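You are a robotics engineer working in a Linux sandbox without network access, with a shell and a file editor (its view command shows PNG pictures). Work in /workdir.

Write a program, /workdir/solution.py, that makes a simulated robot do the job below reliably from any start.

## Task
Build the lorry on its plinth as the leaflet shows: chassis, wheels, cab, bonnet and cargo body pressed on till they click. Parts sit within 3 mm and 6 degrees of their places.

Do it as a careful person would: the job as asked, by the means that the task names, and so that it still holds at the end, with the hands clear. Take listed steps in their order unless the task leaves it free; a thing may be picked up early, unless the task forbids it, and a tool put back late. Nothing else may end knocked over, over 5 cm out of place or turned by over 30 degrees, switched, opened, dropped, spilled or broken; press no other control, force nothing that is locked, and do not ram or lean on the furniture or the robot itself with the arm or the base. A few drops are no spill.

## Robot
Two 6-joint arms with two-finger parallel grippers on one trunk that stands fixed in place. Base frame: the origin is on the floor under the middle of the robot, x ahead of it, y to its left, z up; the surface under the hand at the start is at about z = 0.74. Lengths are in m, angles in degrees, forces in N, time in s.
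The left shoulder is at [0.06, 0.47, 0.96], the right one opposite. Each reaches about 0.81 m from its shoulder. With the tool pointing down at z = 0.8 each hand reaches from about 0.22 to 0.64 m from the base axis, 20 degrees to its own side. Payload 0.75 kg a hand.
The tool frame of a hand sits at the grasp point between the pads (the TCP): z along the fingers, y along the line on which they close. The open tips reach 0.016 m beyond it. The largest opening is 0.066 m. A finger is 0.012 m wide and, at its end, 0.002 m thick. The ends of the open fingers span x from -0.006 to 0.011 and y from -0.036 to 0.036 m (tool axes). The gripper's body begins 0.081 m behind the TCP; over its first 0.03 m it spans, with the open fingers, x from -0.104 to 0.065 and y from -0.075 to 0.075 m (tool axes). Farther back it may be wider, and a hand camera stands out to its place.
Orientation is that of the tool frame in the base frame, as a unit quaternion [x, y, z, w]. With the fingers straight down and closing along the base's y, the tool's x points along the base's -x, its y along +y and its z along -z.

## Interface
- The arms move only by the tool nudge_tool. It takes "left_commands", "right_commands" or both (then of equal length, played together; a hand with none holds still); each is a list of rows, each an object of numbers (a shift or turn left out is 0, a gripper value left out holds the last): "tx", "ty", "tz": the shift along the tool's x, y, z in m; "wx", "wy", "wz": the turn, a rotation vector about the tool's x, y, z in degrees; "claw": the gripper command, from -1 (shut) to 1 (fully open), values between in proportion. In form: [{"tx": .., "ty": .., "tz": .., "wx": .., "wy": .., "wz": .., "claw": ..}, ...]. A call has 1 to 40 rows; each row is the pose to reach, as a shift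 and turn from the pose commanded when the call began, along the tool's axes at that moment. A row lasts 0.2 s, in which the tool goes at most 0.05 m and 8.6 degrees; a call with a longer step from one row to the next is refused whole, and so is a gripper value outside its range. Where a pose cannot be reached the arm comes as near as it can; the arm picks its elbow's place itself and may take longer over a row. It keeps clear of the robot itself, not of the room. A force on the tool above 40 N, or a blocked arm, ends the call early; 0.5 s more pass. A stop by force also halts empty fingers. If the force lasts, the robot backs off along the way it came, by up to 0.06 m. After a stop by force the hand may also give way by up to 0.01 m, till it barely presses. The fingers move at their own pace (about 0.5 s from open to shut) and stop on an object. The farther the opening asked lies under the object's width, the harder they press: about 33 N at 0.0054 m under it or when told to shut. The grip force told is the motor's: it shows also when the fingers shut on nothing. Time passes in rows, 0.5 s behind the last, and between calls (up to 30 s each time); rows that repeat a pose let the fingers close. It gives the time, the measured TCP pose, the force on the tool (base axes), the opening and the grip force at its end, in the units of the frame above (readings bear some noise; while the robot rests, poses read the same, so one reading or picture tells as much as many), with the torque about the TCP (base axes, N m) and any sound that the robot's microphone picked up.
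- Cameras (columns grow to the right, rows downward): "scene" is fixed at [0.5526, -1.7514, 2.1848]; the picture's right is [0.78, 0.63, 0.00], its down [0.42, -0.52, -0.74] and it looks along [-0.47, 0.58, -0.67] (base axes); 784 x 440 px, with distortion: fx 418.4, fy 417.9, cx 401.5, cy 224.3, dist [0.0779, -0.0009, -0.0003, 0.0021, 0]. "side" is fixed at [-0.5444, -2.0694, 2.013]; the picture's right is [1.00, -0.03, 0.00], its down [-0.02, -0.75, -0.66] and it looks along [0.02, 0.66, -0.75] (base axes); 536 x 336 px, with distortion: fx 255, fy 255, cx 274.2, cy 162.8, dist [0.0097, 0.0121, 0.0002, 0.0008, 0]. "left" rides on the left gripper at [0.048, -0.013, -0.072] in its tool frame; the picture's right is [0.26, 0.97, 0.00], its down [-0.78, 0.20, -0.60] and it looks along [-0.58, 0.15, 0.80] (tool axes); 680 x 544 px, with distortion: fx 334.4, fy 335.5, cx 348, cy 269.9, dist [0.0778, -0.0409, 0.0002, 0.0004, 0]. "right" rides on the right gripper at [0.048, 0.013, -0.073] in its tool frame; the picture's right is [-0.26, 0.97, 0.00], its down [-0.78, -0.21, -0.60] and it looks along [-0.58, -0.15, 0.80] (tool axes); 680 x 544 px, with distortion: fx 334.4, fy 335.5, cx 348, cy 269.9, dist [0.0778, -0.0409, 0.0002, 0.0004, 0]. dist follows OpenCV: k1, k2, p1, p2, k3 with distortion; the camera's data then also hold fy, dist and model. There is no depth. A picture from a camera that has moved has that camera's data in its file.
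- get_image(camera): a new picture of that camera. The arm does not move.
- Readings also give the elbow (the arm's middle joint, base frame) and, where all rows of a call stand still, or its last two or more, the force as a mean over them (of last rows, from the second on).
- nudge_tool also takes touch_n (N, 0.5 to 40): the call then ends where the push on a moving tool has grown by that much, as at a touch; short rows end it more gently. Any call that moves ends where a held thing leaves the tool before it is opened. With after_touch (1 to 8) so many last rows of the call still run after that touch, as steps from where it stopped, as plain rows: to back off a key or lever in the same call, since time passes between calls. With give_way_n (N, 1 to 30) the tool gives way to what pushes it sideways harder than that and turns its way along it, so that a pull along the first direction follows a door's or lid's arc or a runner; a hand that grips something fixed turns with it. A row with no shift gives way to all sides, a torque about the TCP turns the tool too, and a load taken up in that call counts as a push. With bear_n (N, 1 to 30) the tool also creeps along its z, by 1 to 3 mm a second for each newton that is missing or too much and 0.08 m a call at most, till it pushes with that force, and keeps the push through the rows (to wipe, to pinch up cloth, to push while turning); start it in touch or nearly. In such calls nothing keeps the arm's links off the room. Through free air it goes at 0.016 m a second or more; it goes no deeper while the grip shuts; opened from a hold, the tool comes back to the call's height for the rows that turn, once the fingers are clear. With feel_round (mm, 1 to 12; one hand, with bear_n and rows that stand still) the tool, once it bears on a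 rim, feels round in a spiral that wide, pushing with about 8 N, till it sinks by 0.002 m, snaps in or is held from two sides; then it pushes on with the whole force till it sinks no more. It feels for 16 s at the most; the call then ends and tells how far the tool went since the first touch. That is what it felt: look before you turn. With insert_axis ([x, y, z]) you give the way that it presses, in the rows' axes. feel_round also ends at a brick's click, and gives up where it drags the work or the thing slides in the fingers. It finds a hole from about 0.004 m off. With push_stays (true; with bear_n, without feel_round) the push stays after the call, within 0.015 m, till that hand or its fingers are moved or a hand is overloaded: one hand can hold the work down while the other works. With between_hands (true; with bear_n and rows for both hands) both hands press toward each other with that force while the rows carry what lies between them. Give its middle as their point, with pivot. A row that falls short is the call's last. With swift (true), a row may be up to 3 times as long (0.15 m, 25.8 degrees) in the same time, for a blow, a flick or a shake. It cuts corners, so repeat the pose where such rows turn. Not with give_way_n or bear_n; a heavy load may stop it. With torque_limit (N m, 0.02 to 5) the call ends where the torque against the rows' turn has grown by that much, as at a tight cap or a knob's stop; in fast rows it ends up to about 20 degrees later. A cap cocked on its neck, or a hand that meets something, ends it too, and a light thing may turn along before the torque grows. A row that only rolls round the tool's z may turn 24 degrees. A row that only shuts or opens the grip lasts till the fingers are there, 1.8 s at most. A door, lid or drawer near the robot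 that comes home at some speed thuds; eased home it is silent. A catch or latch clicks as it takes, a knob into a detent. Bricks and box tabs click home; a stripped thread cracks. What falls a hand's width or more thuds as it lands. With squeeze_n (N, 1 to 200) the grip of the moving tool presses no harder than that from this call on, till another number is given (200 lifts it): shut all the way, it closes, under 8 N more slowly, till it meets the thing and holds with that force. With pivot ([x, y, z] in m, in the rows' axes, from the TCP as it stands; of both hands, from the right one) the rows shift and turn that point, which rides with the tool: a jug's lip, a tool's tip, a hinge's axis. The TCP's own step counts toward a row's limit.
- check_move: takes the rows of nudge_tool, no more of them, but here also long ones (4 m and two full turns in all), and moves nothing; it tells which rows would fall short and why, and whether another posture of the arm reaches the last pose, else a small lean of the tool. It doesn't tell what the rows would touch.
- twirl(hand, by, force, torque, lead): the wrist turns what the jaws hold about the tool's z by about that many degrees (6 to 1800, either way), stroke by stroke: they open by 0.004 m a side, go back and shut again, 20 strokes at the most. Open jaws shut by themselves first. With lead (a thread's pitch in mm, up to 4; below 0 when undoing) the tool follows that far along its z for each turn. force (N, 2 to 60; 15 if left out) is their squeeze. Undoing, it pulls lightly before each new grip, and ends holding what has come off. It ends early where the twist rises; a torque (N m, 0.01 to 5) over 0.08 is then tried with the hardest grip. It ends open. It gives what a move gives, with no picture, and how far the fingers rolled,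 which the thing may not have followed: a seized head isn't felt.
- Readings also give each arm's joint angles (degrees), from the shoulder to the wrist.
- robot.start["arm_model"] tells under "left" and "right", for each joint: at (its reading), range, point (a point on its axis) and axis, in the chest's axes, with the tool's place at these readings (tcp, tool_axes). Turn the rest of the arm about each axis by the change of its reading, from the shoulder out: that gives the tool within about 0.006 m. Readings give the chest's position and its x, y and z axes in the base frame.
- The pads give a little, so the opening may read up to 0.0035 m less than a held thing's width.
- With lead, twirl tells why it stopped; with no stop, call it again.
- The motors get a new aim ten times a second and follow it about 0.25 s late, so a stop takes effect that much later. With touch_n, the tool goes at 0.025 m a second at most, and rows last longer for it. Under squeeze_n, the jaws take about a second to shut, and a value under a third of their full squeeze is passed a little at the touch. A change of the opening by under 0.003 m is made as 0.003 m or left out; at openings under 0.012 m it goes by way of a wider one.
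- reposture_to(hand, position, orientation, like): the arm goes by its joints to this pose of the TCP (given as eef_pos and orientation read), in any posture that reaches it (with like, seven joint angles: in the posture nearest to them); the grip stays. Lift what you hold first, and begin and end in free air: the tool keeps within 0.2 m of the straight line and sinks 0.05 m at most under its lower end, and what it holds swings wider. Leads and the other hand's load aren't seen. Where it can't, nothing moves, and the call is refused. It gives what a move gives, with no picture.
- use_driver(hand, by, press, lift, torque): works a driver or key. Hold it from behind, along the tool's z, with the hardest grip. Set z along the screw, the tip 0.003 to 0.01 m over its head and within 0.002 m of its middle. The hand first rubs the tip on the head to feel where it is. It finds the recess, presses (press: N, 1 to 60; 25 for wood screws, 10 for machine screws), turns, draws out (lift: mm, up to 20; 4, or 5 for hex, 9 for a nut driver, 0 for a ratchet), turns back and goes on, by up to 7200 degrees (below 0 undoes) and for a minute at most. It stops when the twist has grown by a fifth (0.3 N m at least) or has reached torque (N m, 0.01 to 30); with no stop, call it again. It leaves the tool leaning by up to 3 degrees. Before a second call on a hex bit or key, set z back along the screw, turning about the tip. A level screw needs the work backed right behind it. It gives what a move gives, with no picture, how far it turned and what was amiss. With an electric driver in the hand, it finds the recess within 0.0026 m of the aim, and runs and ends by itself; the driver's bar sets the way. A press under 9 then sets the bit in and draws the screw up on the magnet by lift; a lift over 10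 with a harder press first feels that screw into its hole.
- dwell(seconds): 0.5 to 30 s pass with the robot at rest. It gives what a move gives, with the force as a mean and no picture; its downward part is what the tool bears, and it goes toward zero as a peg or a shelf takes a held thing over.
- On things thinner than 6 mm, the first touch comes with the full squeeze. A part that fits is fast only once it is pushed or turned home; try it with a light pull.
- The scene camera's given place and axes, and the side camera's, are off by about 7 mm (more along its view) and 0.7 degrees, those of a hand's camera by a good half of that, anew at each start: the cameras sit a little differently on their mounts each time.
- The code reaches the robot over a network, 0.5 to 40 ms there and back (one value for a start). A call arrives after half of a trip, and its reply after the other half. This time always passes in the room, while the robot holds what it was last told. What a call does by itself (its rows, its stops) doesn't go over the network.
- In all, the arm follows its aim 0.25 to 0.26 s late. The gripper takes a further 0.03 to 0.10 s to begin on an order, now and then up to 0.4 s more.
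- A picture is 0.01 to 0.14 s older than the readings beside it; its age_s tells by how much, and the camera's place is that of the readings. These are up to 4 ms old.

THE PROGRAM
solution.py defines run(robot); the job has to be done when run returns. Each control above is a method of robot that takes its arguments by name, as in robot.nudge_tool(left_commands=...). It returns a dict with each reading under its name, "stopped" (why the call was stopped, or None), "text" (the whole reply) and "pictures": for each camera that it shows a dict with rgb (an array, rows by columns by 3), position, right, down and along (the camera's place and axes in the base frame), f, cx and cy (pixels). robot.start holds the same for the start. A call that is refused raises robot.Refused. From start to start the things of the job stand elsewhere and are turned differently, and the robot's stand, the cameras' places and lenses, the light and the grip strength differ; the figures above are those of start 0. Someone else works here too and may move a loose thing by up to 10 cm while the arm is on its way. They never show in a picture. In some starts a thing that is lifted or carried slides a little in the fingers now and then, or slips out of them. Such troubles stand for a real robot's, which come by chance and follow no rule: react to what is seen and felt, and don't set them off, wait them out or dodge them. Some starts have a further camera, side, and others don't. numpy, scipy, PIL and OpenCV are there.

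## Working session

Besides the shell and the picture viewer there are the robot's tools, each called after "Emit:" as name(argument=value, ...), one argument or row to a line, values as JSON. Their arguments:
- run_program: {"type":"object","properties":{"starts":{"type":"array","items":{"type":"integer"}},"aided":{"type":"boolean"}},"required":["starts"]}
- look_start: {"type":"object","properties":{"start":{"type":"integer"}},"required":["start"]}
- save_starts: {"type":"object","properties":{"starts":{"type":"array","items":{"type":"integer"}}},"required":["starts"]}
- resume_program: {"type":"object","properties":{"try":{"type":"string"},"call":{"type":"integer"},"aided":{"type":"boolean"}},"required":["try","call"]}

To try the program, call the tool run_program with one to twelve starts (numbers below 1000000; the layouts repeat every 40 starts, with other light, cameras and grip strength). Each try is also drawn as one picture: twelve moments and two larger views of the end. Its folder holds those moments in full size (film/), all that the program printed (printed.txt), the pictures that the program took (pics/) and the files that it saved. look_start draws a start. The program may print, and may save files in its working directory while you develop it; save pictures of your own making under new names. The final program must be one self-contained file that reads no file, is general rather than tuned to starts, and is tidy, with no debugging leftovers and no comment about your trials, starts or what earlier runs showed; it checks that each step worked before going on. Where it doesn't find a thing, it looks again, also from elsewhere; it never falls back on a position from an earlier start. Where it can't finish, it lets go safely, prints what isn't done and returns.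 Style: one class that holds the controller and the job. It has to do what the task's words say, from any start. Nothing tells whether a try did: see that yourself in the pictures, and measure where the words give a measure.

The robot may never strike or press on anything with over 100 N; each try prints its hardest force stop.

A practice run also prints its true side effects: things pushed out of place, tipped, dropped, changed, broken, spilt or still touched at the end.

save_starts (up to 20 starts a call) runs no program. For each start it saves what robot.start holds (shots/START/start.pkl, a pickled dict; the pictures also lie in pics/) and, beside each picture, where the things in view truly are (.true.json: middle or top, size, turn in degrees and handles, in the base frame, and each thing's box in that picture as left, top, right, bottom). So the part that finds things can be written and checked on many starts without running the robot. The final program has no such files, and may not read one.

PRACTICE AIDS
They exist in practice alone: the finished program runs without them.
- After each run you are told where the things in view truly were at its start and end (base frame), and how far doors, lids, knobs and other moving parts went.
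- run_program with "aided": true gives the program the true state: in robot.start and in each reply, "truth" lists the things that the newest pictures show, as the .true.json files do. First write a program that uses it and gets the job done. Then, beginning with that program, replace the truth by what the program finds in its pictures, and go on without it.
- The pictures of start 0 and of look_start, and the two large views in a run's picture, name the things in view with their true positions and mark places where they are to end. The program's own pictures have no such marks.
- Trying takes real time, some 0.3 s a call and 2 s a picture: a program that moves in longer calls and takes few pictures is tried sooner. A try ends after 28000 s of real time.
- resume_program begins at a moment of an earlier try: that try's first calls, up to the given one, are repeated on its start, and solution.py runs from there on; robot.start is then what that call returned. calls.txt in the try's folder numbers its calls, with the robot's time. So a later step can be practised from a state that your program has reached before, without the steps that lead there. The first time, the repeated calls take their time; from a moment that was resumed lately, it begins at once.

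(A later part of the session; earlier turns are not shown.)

```bash
cd /workdir && wc -l src/*.py && cat src/i_job.py
```

```text
   175 src/a_geo.py
   155 src/b_parts.py
   156 src/c_see.py
   175 src/d_arm.py
   319 src/e_state.py
   250 src/f_find.py
   292 src/g_move.py
   196 src/h_plan.py
   598 src/i_job.py
  2316 total

    # ------------------------------------------------------------ pressing and sliding

    def touch(self, arm, T, normal, opening=0.0):
        """Brings the fingertips to just before a surface, where T would touch it."""
        self.open_freely(arm, opening)
        self.travel(arm, self.joints(arm, pose(normal * 0.006 + Z * LIFT) @ T))
        before = self.where(self.plinth)
        self.observe([arm], WIDE_FIT)
        T = self.where(self.plinth) @ inverse(before) @ T
        self.settle(arm, pose(normal * 0.005) @ T, 0.001)
        self.observe([arm])
        self.settle(arm, pose(normal * 0.001) @ T, 0.001)

    def withdraw(self, arm, normal):
        self.relax(arm)
        self.follow(arm, self.line(arm, pose(normal * 0.005) @ self.tool(arm)), 0.3, learn=False)
        self.back_off(arm)

    def best_poke(self, arms, points, normal):
        """The handiest arm and pose to press on one of some (point, cost) pairs; None if there is none."""
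        options = [(cost + extra, arm, T) for arm in arms for point, extra in points
                   for cost, T in [self.fingertip_pose(arm, point, normal)] if np.isfinite(cost)]
        return min(options, key=lambda option: option[0])[1:] if options else None

    def poke(self, arms, points, normal, forces):
        """Presses with the fingertips on one of some (point, cost) pairs; returns the arm, still pressing."""
        for arm in arms:
            if len(arms) > 1 or arm.adrift:
                self.park(arm)
        arm, T = self.best_poke(arms, points, normal) or self.fail('no way to press')
        self.touch(arm, T, normal)
        self.push(arm, -normal, TIP_CORNERS.mean(0), forces)
        return arm

    def bracing(self, index):
        """Where the chassis, or else the plinth, can be held down so that a wheel's push shifts neither."""
        wheel = np.array(STEPS[index][1]) / 1000
        spots = [(apply(self.where(self.parts[0]), (x, 0, 0.024)), x, 0) for x in (-0.118, -0.065, 0.028, 0.08, 0.104)]
        spots += [(apply(self.plinth.T, (x, -0.058 * np.sign(wheel[1]), 0.0117)), x, 2.5)
                  for x in (-0.14, -0.055, -0.025, 0.005, 0.04, 0.135)]
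        return [(point, cost + 12 * abs(x - wheel[0])) for point, x, cost in spots]

    def riders(self, slab):
        """A slab with all that stands on it."""
        loose = [part for part in self.parts if part.found and part.parent is None]
        return [slab] + [part for part in self.parts if self.rides(part, slab)] + [
            part for part in loose if (np.abs(apply(inverse(slab.T), self.middle(part))[:2]) < slab.form.high[:2]).all()]

    def slides_freely(self, slab, goal):
        rim = slab.form.points[(slab.form.solid == 0) & (slab.form.points[:, 2] < 0.001) & (slab.form.lottery < 0.2)]
        way = np.array([slab.T @ step(gap(slab.T, goal) * share) for share in np.linspace(0, 1, 6)])
        gaps = clearance([self.platform] + self.items(self.riders(slab)), way, rim + Z * 0.005, 0.0, 0.013)
        return gaps.min() > gaps[0] - 0.003

    def slide(self, slab, goal, hands):
        """Slides a slab to a pose with hands that hold or touch it: (arm, tool pose in its axes, steady force) each."""
        start, motion, riders = slab.T, gap(slab.T, goal), self.riders(slab)
        shares = np.linspace(0, 1, int(np.linalg.norm(motion[:3]) / 0.005) + 4)
        way = start @ np.array([step(motion * share) for share in shares])
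        drag = unit(goal[:3, 3] - start[:3, 3]) * DRAGS[slab is self.plinth] / len(hands)
        slab.sure, slab.slid = False, True
        try:
            for poses, press, pull in ((way[:1], 0.5, 0), (way[:1], 1, 0.5), (way[1:], 1, 1), (way[-1:], 0.5, 0.3)):
                self.drive([(arm, self.track(arm, self.joints(arm, poses @ hold), 9, force * press + drag * pull)[0])
                            for arm, hold, force in hands])
        finally:
            moved = np.mean([gap(start, self.tool(arm) @ inverse(hold)) for arm, hold, _ in hands], 0)
            for body in riders:
                if body.parent is None:
                    body.T = start @ step(moved * [1, 1, 0, 0, 0, 1]) @ inverse(start) @ body.T
            self.note('slid', gap(goal, slab.T))

    def shove(self, mat, goal):
        """Slides a mat to a pose, held by its edges between the fingertips of both hands."""
        self.make_way(None)
        riders, half, best = self.riders(mat), mat.form.highs[0], (np.inf, None)
        normals = [mat.T[:3, 1] * arm.side for arm in self.arms]
        for x in (0, 0.03, -0.03, -0.06, 0.06, -0.1, -0.14):
            if x * x / half[1] < best[0] - 2.5:
                costs, tools = zip(*[self.fingertip_pose(
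                    arm, apply(mat.T, (x, half[1] * arm.side, half[2] * 0.58)), normal, riders, goal @ inverse(mat.T))
                    for arm, normal in zip(self.arms, normals)])
                best = min(best, (sum(costs) + x * x / half[1], tools), key=lambda option: option[0])
        holds = [inverse(mat.T) @ T for T in best[1] or self.fail('no way to take hold of the ' + mat.kind)]
        for arm, hold, normal in zip(self.arms, holds, normals):
            self.touch(arm, mat.T @ hold, normal)
        self.slide(mat, goal, [(arm, hold, -normal * SQUEEZE) for arm, hold, normal in zip(self.arms, holds, normals)])
        for arm, normal in zip(self.arms, normals):
            self.withdraw(arm, normal)
        self.make_way(None)
        self.find_slab(mat, riders)

    def tow(self, goal):
        """Drags the plinth to a pose by the middle of its chassis, bearing down a little lest that spring off."""
        plinth, chassis, ends = self.plinth, self.parts[0], []
        for plinth.T in (goal, plinth.T):
            ends.append(self.both_ratings(chassis, self.where(chassis), Z * LIFT, PICK_PLAY))
        grasp = self.best_grasp(chassis, *ends)
        arm = grasp.arm if np.isfinite(grasp.cost) else self.fail('no way to tow the plinth')
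        self.note(f'tow {arm.name} {grasp.cost:.1f}', gap(plinth.T, goal))
        self.make_way(arm)
        self.shake(plinth, *SLIDE / 5)
        self.clasp(chassis, grasp)
        try:
            self.slide(plinth, goal, [(arm, inverse(plinth.T) @ self.tool(arm), -Z * BEARING)])
            self.relax(arm, -Z * BEARING / 2)
        finally:
            self.release(arm, chassis)
        self.find_slab(plinth)
        self.note('found', gap(goal, plinth.T))
        self.press_again()

    def push_back(self):
        """Pushes the plinth toward where it came from, with the open fingertips against the lorry's bumper."""
        plinth, motion = self.plinth, gap(self.plinth.T, self.plinth.home)
        veer = np.clip(motion[5], -motion[0], motion[0])
        aside = np.clip(motion[1], *motion[0] * (veer / 2 + np.array([-SIDEWAYS, SIDEWAYS])))
        goal, normal = plinth.T @ step(np.array([motion[0], aside, 0, 0, 0, veer])), -plinth.T[:3, 0]
        tools = np.array([self.where(self.parts[0]) @ pose(BUMPER, turn(Y, -lean) @ turn(X, 180)) @ pose(-FINGER_EDGE)
                          for lean in (4, 9, 14)])
        costs = np.array([np.maximum(*[self.awkwardness(arm, T @ tools, Z * LIFT) for T in (np.eye(4), goal @ inverse(plinth.T))])
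                          - 300 * self.room(arm, self.joints(arm, pose(normal * 0.006) @ tools), PUSHING_WIDTH, self.obstacles())
                          for arm in self.arms])
        a, k = np.unravel_index(costs.argmin(), costs.shape)
        arm, hold = self.arms[a] if np.isfinite(costs[a, k]) else self.fail('no way to push'), inverse(plinth.T) @ tools[k]
        self.note(f'push back {arm.name} {np.round(costs, 1).tolist()}', gap(plinth.T, goal))
        self.make_way(arm)
        self.touch(arm, plinth.T @ hold, normal, PUSHING_WIDTH)
        self.slide(plinth, goal, [(arm, hold, -Z * 2)])
        self.withdraw(arm, normal)
        self.find_slab(plinth)
        self.note('found', gap(goal, plinth.T))

    def find_slab(self, slab, riders=()):
        """Finds the plinth or a mat again after it has moved, and takes the loose things on it along."""
        arm, start, loose = self.free_arm(slab.T[:3, 3]), slab.T, [body for body in riders[1:] if body.parent is None]
        for body in loose:
            body.hidden = True
        slab.sure = False
        for along, turned in SPOT_VIEWS:
            if not self.face(arm, slab.T[:3, 3], sights_along(np.array(along) * [1, arm.side, 1], 0.36), turned):
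                continue
            if slab.sure:
                self.observe([arm], WIDE_FIT)
                break
            self.doubt(slab, (15, 15, 0.1), (0.02, 0.02, 5))
            views = self.observe([arm], WIDEST_FIT)
            if slab.score < GOOD_FIT:
                slab.T = self.match_slab(views[0], slab, PAINTS[slab.form.paints[0]], start[:3, 3], 0.12)
                self.doubt(slab, (15, 15, 0.1), (0.02, 0.02, 5))
                self.observe([arm], WIDEST_FIT, [slab])
            slab.sure = slab.score > GOOD_FIT - 0.05
        for body in loose:
            body.T, body.hidden = slab.T @ inverse(start) @ body.T, False
            self.doubt(body, (2, 2, 1), (1, 1, 3))
        self.park(arm)

    # ------------------------------------------------------------ handling parts

    def carrier(self, index):
        return self.parts[CARRIERS[index]] if index else self.plinth

    def place(self, index):
        """Where a part belongs, reckoned from the body that carries it."""
        nominal = [pose(np.array(place) / 1000, turn(X, angle)) for _, place, angle, _ in STEPS] + [np.eye(4)]
        return self.where(self.carrier(index)) @ inverse(nominal[CARRIERS[index]]) @ nominal[index]

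    def misfit(self, index):
        """How far a part is from its place: sideways, in height and in degrees."""
        body = self.parts[index]
        place, middle = self.place(index), pose(centre(body.form))
        errors = np.array([gap(place @ twin @ middle, self.where(body) @ middle) for twin in body.form.grasps.twins])
        errors[:, 5] *= body.kind not in ROUND
        error = errors[np.linalg.norm(errors[:, 3:], axis=1).argmin()]
        return np.linalg.norm(error[:2]), error[2], np.degrees(np.linalg.norm(error[3:]))

    def widest(self, arm, body, T, width, play):
        """The widest opening, up to some play, with which the fingers clear all but a part on their way to T."""
        q, others = self.joints(arm, T @ pose(np.outer([0, 0.012, 0.025, HOVER], -Z))), self.limbs(self.other(arm))
        for share in (1, 0.7, 0.5, 0.35, 0.2):
            opening = opening_for(width, play * share)
            if self.room(arm, q, opening, self.obstacles([body] * (share < 0.6)) + others).min() > 0.001 + 0.001 * share:
                break
        return opening

    def make_way(self, worker):
        """Parks the arms, but for the one that is about to work."""
        for arm in self.arms:
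            if arm is not worker or arm.adrift:
                self.park(arm)

    def clasp(self, body, grasp):
        """Closes a hand on a part that lies somewhere, is fitted or is held out by the other hand."""
        arm, body.T, giver = grasp.arm, body.T @ grasp.start, self.other(grasp.arm)
        sink = Z * 0.001 * (np.ptp(np.vstack(body.form.corners) @ body.T[2, :3]) < 0.008 and not giver.held)

        def target(back):
            return pose(-sink) @ self.where(body) @ grasp.tool @ pose(-Z * back)

        self.open_freely(arm, self.widest(arm, body, pose(sink) @ target(0), grasp.width, 0.012))
        self.travel(arm, self.joints(arm, target(HOVER)))
        if giver.held:
            self.fade(arm, 60)
            self.observe([giver, arm], WIDEST_FIT)
        elif not body.fitted:
            self.doubt(body, (3, 3, 1), (2, 2, 4))
        for back, schedule, least in ((0.02, WIDE_FIT, 0.27), (0, FINE_FIT, 0.24), (0, FINE_FIT, 0.12)):
            expected, body.score = self.middle(body), 0.35
            self.observe([arm] + [giver] * bool(giver.held), schedule)
            if body.score < least or np.linalg.norm(self.middle(body) - expected) > 0.012:
                body.found = body.sure = bool(giver.held) or body.fitted
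                self.plinth.sure &= not body.fitted
                self.fail('the ' + body.kind + ' is not where it was')
            self.settle(arm, target(back), 0.0015)
        self.open_to(arm, 0)
        if abs(arm.width - grasp.width + 0.0012) > min(0.004, 0.55 * grasp.width):
            body.sure = False
            self.open_to(arm, opening_for(grasp.width, 0.004))
            self.fail('the fingers missed the ' + body.kind)
        arm.grip = grasp.width

    def seize(self, body, grasp):
        self.clasp(body, grasp)
        self.attach(body, grasp.arm)
        body.T = inverse(grasp.tool @ inverse(step(gap(inverse(body.T), grasp.tool) * [1, 0, 1, 0, 1, 0])))

    def release(self, arm, body):
        self.open_to(arm, self.widest(arm, body, self.tool(arm), arm.grip, 0.006))
        self.follow(arm, self.line(arm, self.tool(arm) @ pose(-Z * HOVER)), 0.4)

    def hand_over(self, body, grasp):
        """Passes a part to the other hand, which takes it by the given grasp."""
        giver = self.other(grasp.arm)
        cost, T = self.meeting(body, giver, inverse(body.T), grasp.start @ grasp.tool)
        self.travel(giver, self.joints(giver, T) if np.isfinite(cost) else self.fail('the hands cannot meet'))
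        self.inspect([giver])
        second = (grasp.start @ grasp.tool)[None]
        if np.isinf(self.crowding(inverse(body.T), giver.grip - 0.002, second, np.array([grasp.width - 0.002]))):
            self.fail('the ' + body.kind + ' sits badly in the fingers')
        self.seize(body, grasp)
        self.doubt(body, (1, 0.2, 1), 2)
        self.release(giver, body)
        self.inspect([grasp.arm, giver])
        self.park(giver)

    def holding(self, arm):
        return arm.width > max(arm.grip - 0.006, 0.3 * arm.grip)

    def inspect(self, eyes, share=1.0):
        """Looks how the part sits in the first of some hands after it may have slipped, and where the plinth is."""
        arm, body = eyes[0], eyes[0].held
        if not self.holding(arm):
            raise RuntimeError('the ' + body.kind + ' has slipped out')
        self.shake(body, *SLIP * share / 4)
        self.shake(self.plinth, *SLIDE * share / 10)
        self.fade(arm, 10 * share)
        self.observe(eyes, WIDE_FIT, [body, self.plinth])

    def check_grip(self, arm, poses):
        """Makes sure that the hand can take these poses."""
        q = self.joints(arm, np.array(poses))
        if joint_room(q).min() < -3 or self.room(arm, q, arm.width, self.obstacles([arm.held])).min() < -0.0025:
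            raise RuntimeError('the ' + arm.held.kind + ' sits badly in the fingers')

    def let_go(self, eyes, parent):
< truncated lines 278-332 >
...           if self.plinth.score > 0.35:
                return eyes
            self.find_slab(self.plinth)
        self.fail('the plinth is not where it was')

    def line_up(self, index, eyes, twin, level, rearward):
        arm = eyes[0]
        self.check_grip(arm, [self.aim(index, arm, twin, level * share) for share in (0, 0.5, 1)])
        self.settle(arm, self.aim(index, arm, twin, level + 0.004, rearward), 0.001)
        self.observe(eyes)
        self.note('before', gap(self.place(index) @ twin, self.where(arm.held)))
        self.settle(arm, self.aim(index, arm, twin, level + 0.004, rearward), 0.0015)

    def lower(self, index, eyes, twin):
        """Takes the held part down any passage and then onto its pegs or into its slot, or till it clicks."""
        arm, body, snaps = eyes[0], self.parts[index], self.snaps
        depth, slack = STEPS[index][3] / 1000, 0.002 * (index in CLICKS)
        end, rearward, pegs = np.array(PASSAGES.get(index, (0, 0, STEPS[index][3]))) / 1000
        stages = [(depth, end, rearward, (0.006,) * 3), (pegs, slack, 0, (0.0025, 0.0035, max(pegs - slack - 0.003, 0.0035)))]
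        self.line_up(index, eyes, twin, depth, rearward)
        for top, level, shift, tolerances in stages[not end:]:
            for tolerance in tolerances:
                up = self.place(index)[:3, 2]
                self.creep(arm, self.aim(index, arm, twin, level, shift), body.T[:3, 3], -up, top - level)
                self.inspect(eyes, 0.5)
                self.note('crept', gap(self.place(index) @ twin, self.where(body)))
                body.clicked = index in CLICKS and self.snaps > snaps
                if body.clicked:
                    return
                if self.height(index) < level + tolerance:
                    break
                self.follow(arm, self.line(arm, pose(up * (top + 0.007 - self.height(index))) @ self.tool(arm)), 0.2, learn=False)
                self.inspect(eyes)
                self.line_up(index, eyes, twin, top, shift)
            else:
                self.fail('the ' + body.kind + ' does not go down')
        if slack and self.misfit(index)[2] > 4:
            self.follow(arm, self.line(arm, self.aim(index, arm, twin, self.height(index))), 0.2, learn=False)

    def press_home(self, index, eyes=()):
        """Presses a part on till it clicks: in the grip of the first of some hands, or else with a fingertip."""
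        body, up = self.parts[index], self.place(index)[:3, 2]
        arms, helper = self.arms, None
        if body.kind == 'wheel':
            arms = eyes[:1] or [self.left if up[1] > 0 else self.right]
            eyes, helper = eyes[:1], self.other(arms[0])
            if not eyes:
                self.park(arms[0])
            self.poke([helper], self.bracing(index), Z, BRACE_FORCES)
        snaps = self.snaps
        if eyes:
            self.push(eyes[0], -up, body.T[:3, 3], CLICK_FORCES[:-2])
            self.relax(eyes[0], -up * 4)
            self.inspect(eyes)
            self.let_go(eyes, self.carrier(index))
        else:
            points = [(apply(self.where(body), (x / 1000, 0, z / 1000)), 2 * k) for k, (x, z) in enumerate(CLICKS[index])]
            arm = self.poke(arms, points, up, CLICK_FORCES)
            self.withdraw(arm, up)
            self.shake(body, 1, 1)
            self.shake(self.plinth, *SLIDE / 5)
            self.observe([arm], WIDE_FIT, [self.plinth])
        body.clicked |= self.snaps > snaps
        if helper:
            self.withdraw(helper, Z)
            self.park(helper)

    def press_again(self):
        """Presses clicked parts on again while one is known to have sprung off, from the fingers' place then outward."""
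        def distance(index):
            return cKDTree(apply(self.where(self.parts[index]), self.parts[index].form.points)).query(self.sprung)[0].min()

        def all_home():
            return self.snaps - self.pops >= len(clicked)

        clicked = [index for index in CLICKS if self.parts[index].clicked]
        for index in [] if all_home() else sorted(clicked, key=distance):
            if not all_home():
                self.note(f'again {index}')
            self.persist(lambda: self.press_home(index), all_home, 1)
        self.undone += [] if all_home() else ['pressing home a part that sprang off']
        self.pops = self.snaps - len(clicked)

    def insert(self, index, grasp):
        arm, body = grasp.arm, self.parts[index]
        eyes = self.hover(index, arm, grasp.end)
        self.lower(index, eyes, grasp.end)
        central = index in CLICKS and not body.clicked and np.linalg.norm(apply(inverse(body.T), PINCH_POINT)[:2]) < 0.012
        if central and (body.kind != 'wheel' or self.best_poke([self.other(arm)], self.bracing(index), Z)):
            self.press_home(index, eyes)
        else:
            self.let_go(eyes, self.carrier(index))

    def seated(self, index, slack=0.0):
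        aside, height, angle = self.misfit(index)
        return self.parts[index].score > 0.25 and aside < 0.0022 and abs(height) < 0.002 + slack and angle < 4.5

    def confirm(self, index):
        """Checks a part that was let go at its place, from more sides if it looks wrong, and gets its click."""
        body, slack = self.parts[index], 0.004 * (index in CLICKS)
        for attempt in range(3):
            self.press_again()
            if not body.clicked and not self.seated(index, slack):
                if self.plinth.score < GOOD_FIT:
                    self.find_slab(self.plinth)
                self.doubt(body, 3, 5)
                self.look_round(self.middle(body), 0.2)
            if attempt == 2 or not slack or body.clicked or not self.seated(index, slack):
                break
            self.press_home(index)
        self.note(f'result {np.round(np.array(self.misfit(index)) * [1e3, 1e3, 1], 1)} score {body.score:.2f} click {body.clicked}')
        if not body.clicked and not self.seated(index, -slack / 4):
            body.found = body.sure = body.score > 0.35
            body.refused = body.found
            self.fail('the ' + body.kind + ' is not seated')
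        body.T, body.fitted = inverse(self.where(body.parent)) @ self.place(index), True
        self.doubt(body, 0.4, (0.6, 0.6, 1))

    def station(self, index):
        """Where to tow the plinth before a step, so that it is in reach but well on the table; None if it may stay."""
        def stretch(T):
            return np.linalg.norm(apply(T, X * 0.085)[:2] - [0.06, 0.47])

        here, home, (limit, overhang) = self.plinth.T, self.plinth.home, TOWS.get(index, (0, 0))
        if index not in TOWS or stretch(here) < limit and here[0, 3] > NEAREST_STATION - 0.01:
            return None
        x = max(self.table[1][0, 3] - overhang, NEAREST_STATION)
        stations = [pose((x, home[1, 3] + aside, TABLE), turn(Z, yaw)) for aside in np.arange(-3, 9) * 0.005 for yaw in (-4, 0, 4)
                    if np.hypot(max(x - home[0, 3], 0), abs(aside) - SIDEWAYS * max(home[0, 3] - x, 0)) < 0.028]
        stations.sort(key=lambda T: max(stretch(T), limit - 0.015) + 0.1 * abs(T[1, 3] - home[1, 3]) + 0.05 * abs(T[1, 0]))
        station = next((T for T in stations if self.slides_freely(self.plinth, T)), here)
        return station if np.linalg.norm(apply(station, X * 0.085) - apply(here, X * 0.085)) > 0.008 else None

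    def draw_mat(self, parts):
        """Draws the right mat nearer if one of these parts lies on it out of reach; tells whether it did."""
        mat = self.mats[1]

        def reach(body, shift):
            grasps = body.form.grasps
            tools = pose(shift) @ body.T @ grasps.twins @ grasps.tools[:, None]
            return min((self.awkwardness(arm, tools, Z * LIFT).min(1) + grasps.costs).min() for arm in self.arms)

        parts = [body for body in self.riders(mat)[1:] if any(body is part for part in parts)]
        for shift in np.outer([0, 0.04, 0.06, 0.08], -X):
            parts = [body for body in parts if reach(body, shift) > AWKWARD - 1]
            if not parts:
                break
        goal = pose(shift) @ mat.T
        if shift.any() and goal[0, 3] > mat.home[0, 3] - 0.1 and self.slides_freely(mat, goal):
            self.shove(mat, goal)
            return True
        return False

    def dislodge(self, body):
        """Pushes a part that no hand can grasp to where it lies more freely."""
        T, middle, options = self.where(body), self.middle(body), []
        points, others = apply(T, body.form.points[body.form.lottery < 0.25]), self.obstacles([body])
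        middle[2] = min(middle[2], points[:, 2].min() + 0.008)
        for way in about(Z, np.arange(0, 360, 30)) @ X:
            point = middle + way * (cast([(body.form, T)], middle - way * 0.2, way[None]).t[0] - 0.2)
            gaps = clearance(others, pose(np.outer(np.arange(7), way) / 100 + Z * 0.004), points, 0.0, 0.002)
            for count in (3, 6):
                shift = pose(way * count / 100)
                goal = apply(shift, middle)
                if np.isfinite(point).all() and gaps[:count + 1].min() > gaps[0] - 0.002 and goal[0] > self.table[1][0, 3] - 0.17:
                    costs = [rating.costs.min() for rating in self.both_ratings(body, shift @ T, Z * LIFT, PICK_PLAY)]
                    options.append((min(*costs, 10 + 20 * np.hypot(goal[0] - 0.35, abs(goal[1]) - 0.3)), point, way, shift))
        for _, point, way, shift in sorted(options, key=lambda option: option[0]):
            for arm in self.arms[::1 if point[1] > 0 else -1]:
                cost, tool = self.fingertip_pose(arm, point, -way, [body], shift)
                if np.isfinite(cost):
                    self.make_way(arm)
                    self.touch(arm, tool, -way)
                    body.T, body.found, body.sure = shift @ body.T, False, False
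                    self.follow(arm, self.line(arm, shift @ self.tool(arm)), 0.2, learn=False)
                    return self.withdraw(arm, -way)
        self.fail('no way to grasp the ' + body.kind)

    def fit(self, index):
        """One go at a step: it ends with the part fitted, or lying better for the next go."""
        body = self.parts[index]
        if not self.plinth.sure:
            self.find_slab(self.plinth)
        for mat in self.mats:
            if mat.seen > 200 and mat.score < 0.2:
                self.find_slab(mat, self.riders(mat))
        if not body.sure:
            self.locate(body)
        if self.seated(index, 0.004 * (index in CLICKS)) and not body.refused:
            self.attach(body, self.carrier(index))
            return self.confirm(index)
        goal = self.place(index)
        out = goal[:3, 2] * (STEPS[index][3] / 1000 + 0.015)
        aside, height, _ = self.misfit(index)
        lift = out if aside < 0.008 and abs(height) < np.linalg.norm(out) else Z * LIFT
        starts, ends = self.both_ratings(body, self.where(body), lift, PICK_PLAY), self.both_ratings(body, goal, out, DROP_PLAY)
        grasp = self.plan(body, starts, ends)
        self.note(f'plan {grasp.arm.name} {grasp.cost:.1f} regrasp {grasp.stop is not None} hands {bool(grasp.onward) + bool(grasp.onward and grasp.onward.onward)}', gap(np.eye(4), grasp.tool))
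        if not np.isfinite(grasp.cost):
            body.sure = False
            if all(np.isinf(rating.costs).all() for rating in ends):
                self.fail('the place of the ' + body.kind + ' is out of reach')
            return self.draw_mat([body]) or self.dislodge(body)
        self.make_way(grasp.arm)
        alike = np.linalg.norm(body.form.grasps.tools - grasp.tool, axis=(1, 2)) < 0.45
        body.shunned, body.clicked, body.refused = body.shunned + 0.7 * alike, False, False
        self.seize(body, grasp)
        self.follow(grasp.arm, self.line(grasp.arm, pose(lift) @ self.tool(grasp.arm)), 0.4)
        while grasp.onward:
            grasp = grasp.onward
            self.hand_over(body, grasp)
        if grasp.stop is not None:
            return self.set_down(grasp.arm, grasp.stop @ grasp.end)
        self.insert(index, grasp)
        self.confirm(index)

    def recover(self):
        """After a setback: frees the hands, puts down what they hold and takes them out of the way."""
        for arm in self.arms:
            if arm.held and not self.holding(arm):
                arm.held.found = arm.held.sure = False
                self.attach(arm.held, None)
            if np.abs(arm.q - PARK).max() > 4:
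                with suppress(RuntimeError):
                    self.relax(arm)
                    self.back_off(arm)
        for arm in sorted(self.arms, key=lambda arm: bool(arm.held)):
            self.park(arm)
            if arm.held:
                self.set_aside(arm)
                self.park(arm)

    def attempt(self, action):
        """Tells whether an action went without a setback."""
        try:
            action()
        except (RuntimeError, ValueError, self.robot.Refused) as setback:
            self.setback(setback)
            return False
        return True

    def persist(self, action, done, goes):
        """Repeats an action, recovering from its setbacks, until it is done or the goes are used up."""
        for _ in range(goes):
            if done() or not (self.attempt(action) or any(self.attempt(self.recover) for _ in range(3))):
                break
        return done()

    @staticmethod
    def at_home(slab, within=0.03):
        return np.linalg.norm(gap(slab.home, slab.T)[:3]) < within

    def assemble(self):
        """Goes through the leaflet's steps for as long as they work."""
        self.persist(lambda: self.draw_mat(self.parts), lambda: False, 1)
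        for index, body in enumerate(self.parts):
            if self.skips(index):
                continue
            self.tag = f'{index} {body.kind}'
            self.persist(lambda: self.tow(self.station(index)), lambda: self.station(index) is None, 2)
            if not self.persist(lambda: self.fit(index), lambda: body.fitted, 8):
                break
        self.tag = 'end'

    def build(self):
        """The whole job; prints what is left undone."""
        if not self.persist(self.survey, lambda: self.plinth and self.plinth.home is not None, 2):
            return print('Not done: the plinth and the parts were not found.')
        self.assemble()
        self.undone += [f'step {index + 1} ({body.kind})' for index, body in enumerate(self.parts) if not body.fitted]
        mat = self.mats[1]
        for slab, action in ((self.plinth, self.push_back), (mat, lambda: self.shove(mat, mat.home))):
            if slab.slid:
                self.persist(action, lambda: self.at_home(slab) or gap(slab.T, slab.home)[0] < 0.012, 3)
                self.undone += [] if self.at_home(slab, 0.048) else ['putting back the ' + slab.kind]
        self.press_again()
        self.persist(self.recover, lambda: False, 1)
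        print('Not done: ' + ', '.join(self.undone) if self.undone else 'The lorry is built.')
```

```bash
cd /workdir && cat src/h_plan.py
```

```text
    # ------------------------------------------------------------ choosing grasps

    def grasps(self, kind):
        """All tool poses, in a part's axes, that pinch it and touch it nowhere else."""
        form, rows = self.forms[kind], []
        for point, axis, width, cost in PINCHES[kind]:
            along = X if axis is Z else -Z
            turns = about(axis, np.arange(0, 360, 7.5)) @ np.array([np.cross(axis, along), axis, along]).T
            turns = np.concatenate([turns, turns @ turn(Z, 180)])
            tools, width = pose(np.array(point) / 1000 - turns @ PINCH_POINT, turns), width / 1000
            for opening, back in ((width + 0.002, 0), (width + 0.009, 0), (width + 0.009, 0.012), (width + 0.009, 0.025)):
                points, radii = self.hand_balls(min(opening, FULL_OPENING))
                tools = tools[clearance([(form, np.eye(4))], tools, points - Z * back, radii / 2, 0.001) > 0]
            rows += [(T, width, cost) for T in tools]
        tools, widths, costs = map(np.array, zip(*rows))
        spins = np.arange(0, 360, 15 if kind in ROUND else 180 if kind in REVERSIBLE else 360)
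        return Record(tools=tools, widths=widths, costs=costs, twins=pose(rotation=about(Z, spins)))

    def awkwardness(self, arm, tools, lift):
        """A cost for each of many grasping poses, from the joints' limits, the tool's slant and the table."""
        costs = np.full(tools.shape[:-2], np.inf)
        wrist = tools[..., :3, 3] - tools[..., :3, 2] * HAND - [0.06, 0.47 * arm.side, 0.96]
        above = (tools[..., 2, 2] < 0.2) & (np.linalg.norm(wrist, axis=-1) < UPPER_ARM + FOREARM)
        above[above] = tools[above][:, 2, 3] + (tools[above][:, 2, :3] @ self.hand_corners.T).min(-1) > TABLE
        tools = tools[above]
        q = joints_for(arm.side, np.stack([tools, pose(lift) @ tools, tools @ pose(-Z * HOVER)])) - np.degrees(arm.calibration[:6])
        margins = np.minimum(q - JOINT_LOW, JOINT_HIGH - q).min(0)
        strain = (np.exp(-np.maximum(margins, 0) / [8, 8, 18, 15, 10, 10]) * [1, 1, 2, 1, 1.5, 1]).sum(-1)
        costs[above] = np.where(margins.min(-1) > 0, strain + 2 * (1 + tools[:, 2, 2]), np.inf)
        return costs

    def ratings(self, arm, body, T, lift, play):
        """For each grasp of a part posed at T: its cost, and the like-looking turn of the part that it needs."""
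        grasps, items = body.form.grasps, self.obstacles([body])
        tools = T @ grasps.twins @ grasps.tools[:, None]
        costs, checked = self.awkwardness(arm, tools, lift), np.zeros(tools.shape[:2], bool)
        rows = np.arange(len(costs))
        for _ in range(6):
            twin = costs.argmin(1)
            due = np.isfinite(costs[rows, twin]) & ~checked[rows, twin]
            for width in set(grasps.widths[due]):
                k = np.flatnonzero(due & (grasps.widths == width))
                at = tools[k, twin[k]]
                way = np.stack([at, pose(lift / 3) @ at] + [at @ pose(-Z * back) for back in (0.015, 0.03, HOVER)], 1)
                gaps = self.room(arm, self.joints(arm, way.reshape(-1, 4, 4)), opening_for(width, play), items, 0.006)
                gaps = gaps.reshape(len(k), -1).min(1)
                costs[k, twin[k]] += np.where(gaps > 0, 3 * (1 - gaps / 0.006) ** 2, np.inf)
                checked[k, twin[k]] = True
        costs[~checked] = np.inf
        return Record(costs=costs.min(1), twins=grasps.twins[costs.argmin(1)])

    def grasp(self, body, arm, k, start, end, cost):
        """One of a part's grasps, with the like-looking turns in which the part is taken up and put down."""
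        grasps = body.form.grasps
        return Record(arm=arm, tool=grasps.tools[k], width=grasps.widths[k], start=start, end=end, cost=cost,
                      stop=None, onward=None)

    def best_grasp(self, body, starts, ends):
        """The cheapest grasp of either arm, given both arms' ratings at the start and at the end."""
        totals = np.array([start.costs + end.costs for start, end in zip(starts, ends)])
        totals += body.form.grasps.costs + body.shunned
        a, k = np.unravel_index(totals.argmin(), totals.shape)
        return self.grasp(body, self.arms[a], k, starts[a].twins[k], ends[a].twins[k], totals[a, k])

    def both_ratings(self, body, T, lift, play):
        return [self.ratings(arm, body, T, lift, play) for arm in self.arms]

    def free_spots(self, body):
        """A few level places, well within an arm's reach, with room to set a part down."""
        grid, radius = pixel_grid((0.28, -0.56), (0.6, 0.6), 0.02), body.form.size / 2
        levels = np.array([self.ground(grid + way * radius * 0.8) for way in unit(pixel_grid((-1, -1), (2, 2), 1))])
        points = np.c_[grid, levels[0] + 0.017]
        others = [(other.form, self.where(other)) for other in self.parts if other.found and other is not body]
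        stands = [(self.forms[arm.name + ' stands'], mat.T) for arm, mat in zip(self.arms, self.mats)]
        gaps = clearance(others + stands, pose(points), np.zeros((1, 3)), radius, 0.05)
        inside = np.abs(grid[:, 0] - self.table[1][0, 3]) < 0.17 - radius
        good = (np.ptp(levels, axis=0) == 0) & (levels[0] < TABLE + 0.01) & (gaps > 0.004) & inside
        spots, reaches = [], [np.linalg.norm(grid - [0.06, 0.47 * arm.side], axis=1) for arm in self.arms]
        for stretch in (np.maximum(*reaches) * 3, *np.abs(np.subtract(reaches, 0.4))):
            worth = np.where(good, gaps - 0.25 * stretch, -np.inf)
            for _ in range(3):
                if np.isfinite(worth.max()):
                    spots.append(points[worth.argmax()] - Z * 0.017)
                    worth[np.linalg.norm(grid - spots[-1][:2], axis=1) < 0.06] = -np.inf
        return spots

    def stops(self, body):
        """Poses in which a part can be set down on the table."""
        form, spots, poses = body.form, self.free_spots(body), []
        for R, height in form.rests:
            turns = about(Z, np.arange(0, 360, 360 if body.kind in ROUND and abs(R[2, 2]) > 0.9 else 15)) @ R
            poses += [T for spot in spots for T in pose(spot + Z * height, turns) @ pose(-centre(form))]
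        return np.array(poses)

    def crowding(self, first, width, seconds, widths):
        """A cost for each of many grasps of a second hand, from how near it comes to a first one on the same part."""
        items, gaps = self.fingers(first, width + 0.003) + [(self.forms['hand'], first)], np.zeros(len(seconds))
        for other in set(widths):
            k = np.flatnonzero((widths == other) & (seconds[:, :3, 2] @ first[:3, 2] < 0.4))
            gaps[k] = clearance(items, seconds[k], *self.hand_balls(other + 0.003), 0.008)
        return np.where(gaps > 0.002, 4 * (1 - gaps / 0.008) ** 2, np.inf)

    def meeting(self, body, giver, first, second):
        """The cost and the giver's pose of the best place in the air where a part passes from one grasp to another."""
        taker, across, items = self.other(giver), inverse(first) @ second, self.obstacles([body])
        tools, costs = giver.offers
        costs = costs + self.awkwardness(taker, tools @ across, 0 * Z)
        costs += 1.5 * (np.abs(tools[:, 1, 3] - self.plinth.T[1, 3]) < 0.1)
        order = np.argsort(costs)[:min(np.isfinite(costs).sum(), 200)]
        if not len(order):
            return np.inf, None
        tools, load = tools[order], Record(T=inverse(first), form=body.form)
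        gaps = [self.room(arm, self.joints(arm, T @ pose(-Z * back)), 0.04, items, 0.025, held)
                for arm, T, held in ((giver, tools, load), (taker, tools @ across, None)) for back in (0, HOVER)]
        costs = np.where(np.min(gaps, 0) > 0.02, costs[order], np.inf)
        return costs.min(), tools[costs.argmin()]

    def relay(self, body, starts, ends):
        """The cheapest way to a part's goal on which it passes from hand to hand, once or twice."""
        grasps = body.form.grasps
        own, twins = grasps.costs + body.shunned, grasps.twins[::1 + 2 * (body.kind in ROUND)]
        firsts, lasts = (np.array([rating.costs + own for rating in both]) for both in (starts, ends))
        ks = np.unique(np.concatenate([shortlist(grasps.tools, costs, 22) for costs in [*firsts, *lasts]]
                                      + [shortlist(grasps.tools, own + 3 * self.random.random(len(own)), 30)]))
        seconds, widths = (twins @ grasps.tools[ks, None]).reshape(-1, 4, 4), np.repeat(grasps.widths[ks], len(twins))
        links = np.array([self.crowding(grasps.tools[k], grasps.widths[k], seconds, widths) for k in ks])
        links = np.array([links.reshape(len(ks), len(ks), -1) + HANDOVER_COST] * 2)
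        firsts, lasts, checked, best = firsts[:, ks], lasts[:, ks], set(), Record(cost=np.inf)
        for _ in range(24):
            passes, chains = links.min(3), []
            for a in (0, 1):
                once = firsts[a, :, None] + passes[a]
                for totals in (once + lasts[1 - a], (once + own[ks])[..., None] + passes[1 - a] + lasts[a]):
                    chains.append((totals.min(), a, np.unravel_index(totals.argmin(), totals.shape)))
            cost, a, chain = min(chains)
            if cost >= best.cost:
                break
            hops = [((a + n) % 2, i, j, links[(a + n) % 2, i, j].argmin())
                    for n, (i, j) in enumerate(zip(chain, chain[1:]))]
            for b, i, j, t in set(hops) - checked:
                extra = self.meeting(body, self.arms[b], grasps.tools[ks[i]], twins[t] @ grasps.tools[ks[j]])[0]
                extra = max(extra - EASY_MEETING, 0)
                links[b, i, j, t] += extra
                cost += extra
                checked.add((b, i, j, t))
            if cost < best.cost:
                best = last = self.grasp(body, self.arms[a], ks[chain[0]], starts[a].twins[ks[chain[0]]], None, cost)
                for b, _, j, t in hops:
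                    last.onward = self.grasp(body, self.arms[1 - b], ks[j], twins[t], ends[1 - b].twins[ks[j]], 0)
                    last = last.onward
        return best

    def plan(self, body, starts, ends):
        """The grasp that takes a part to its goal: directly, by way of the other hand, or by way of the table."""
        grasps, best = body.form.grasps, self.best_grasp(body, starts, ends)
        if best.cost > REGRASP_COST:
            best = min(best, self.relay(body, starts, ends), key=lambda grasp: grasp.cost)
        if best.cost < REGRASP_COST or not self.free_spots(body):
            return best
        stops, tools = self.stops(body), grasps.twins[::1 + 2 * (body.kind in ROUND)] @ grasps.tools[:, None]
        at = [np.array([self.awkwardness(arm, stop @ tools, Z * LIFT).min(1) for stop in stops]) + grasps.costs
              for arm in self.arms]
        first, second = (np.min([(a + rating.costs).min(1) for a, rating in zip(at, both)], 0) for both in (starts, ends))
        detour = 40 - 10 * stops[:, 2, 2]
        totals = first + np.minimum(second, detour)
        for k in np.argsort(totals)[:10]:
            if totals[k] + REGRASP_COST / 2 >= best.cost:
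                break
            drops, picks = (self.both_ratings(body, stops[k], Z * LIFT, play) for play in (DROP_PLAY, PICK_PLAY))
            option = self.best_grasp(body, starts, drops)
            option.cost += min(self.best_grasp(body, picks, ends).cost, detour[k]) + REGRASP_COST / 2
            if option.cost < best.cost:
                best, best.stop = option, stops[k]
        return best

    def fingertip_pose(self, arm, point, normal, carried=(), shift=np.eye(4)):
        """The cost and the pose of the best way to put the shut fingertips to a surface that then moves by a shift."""
        corners = TIP_CORNERS @ np.swapaxes(self.pokes, 1, 2)
        weights = np.exp(((corners @ normal).min(1, keepdims=True) - corners @ normal) / 0.0005)
        tools = pose(point - np.einsum('nk,nki->ni', weights, corners) / weights.sum(1)[:, None], self.pokes)
        costs = np.maximum(*[self.awkwardness(arm, T @ tools, Z * LIFT) for T in (np.eye(4), shift)])
        costs += 1.5 * (1 + tools[:, :3, 2] @ normal)
        order = np.argsort(costs)[:min(np.isfinite(costs).sum(), 300)]
        if not len(order):
            return np.inf, None
        tools, costs = tools[order], costs[order]
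        checks = [(pose(normal * 0.004), self.obstacles(), 0.004), (np.eye(4), self.limbs(self.other(arm)), 0.04),
                  (pose(normal * 0.006 + Z * 0.015), self.obstacles(), 0.006),
                  (pose(normal * 0.006 + Z * LIFT), self.obstacles(), 0.006)]
        if carried:
            checks += [(step(gap(np.eye(4), shift) * share), self.obstacles(carried), 0.003) for share in (0.3, 0.6, 1)]
        for T, items, limit in checks:
            gaps = self.room(arm, self.joints(arm, T @ tools), 0.0, items, limit)
            costs += np.where(gaps > 0.3 * limit, 3 * (1 - gaps / limit) ** 2, np.inf)
        return costs.min(), tools[costs.argmin()]
```

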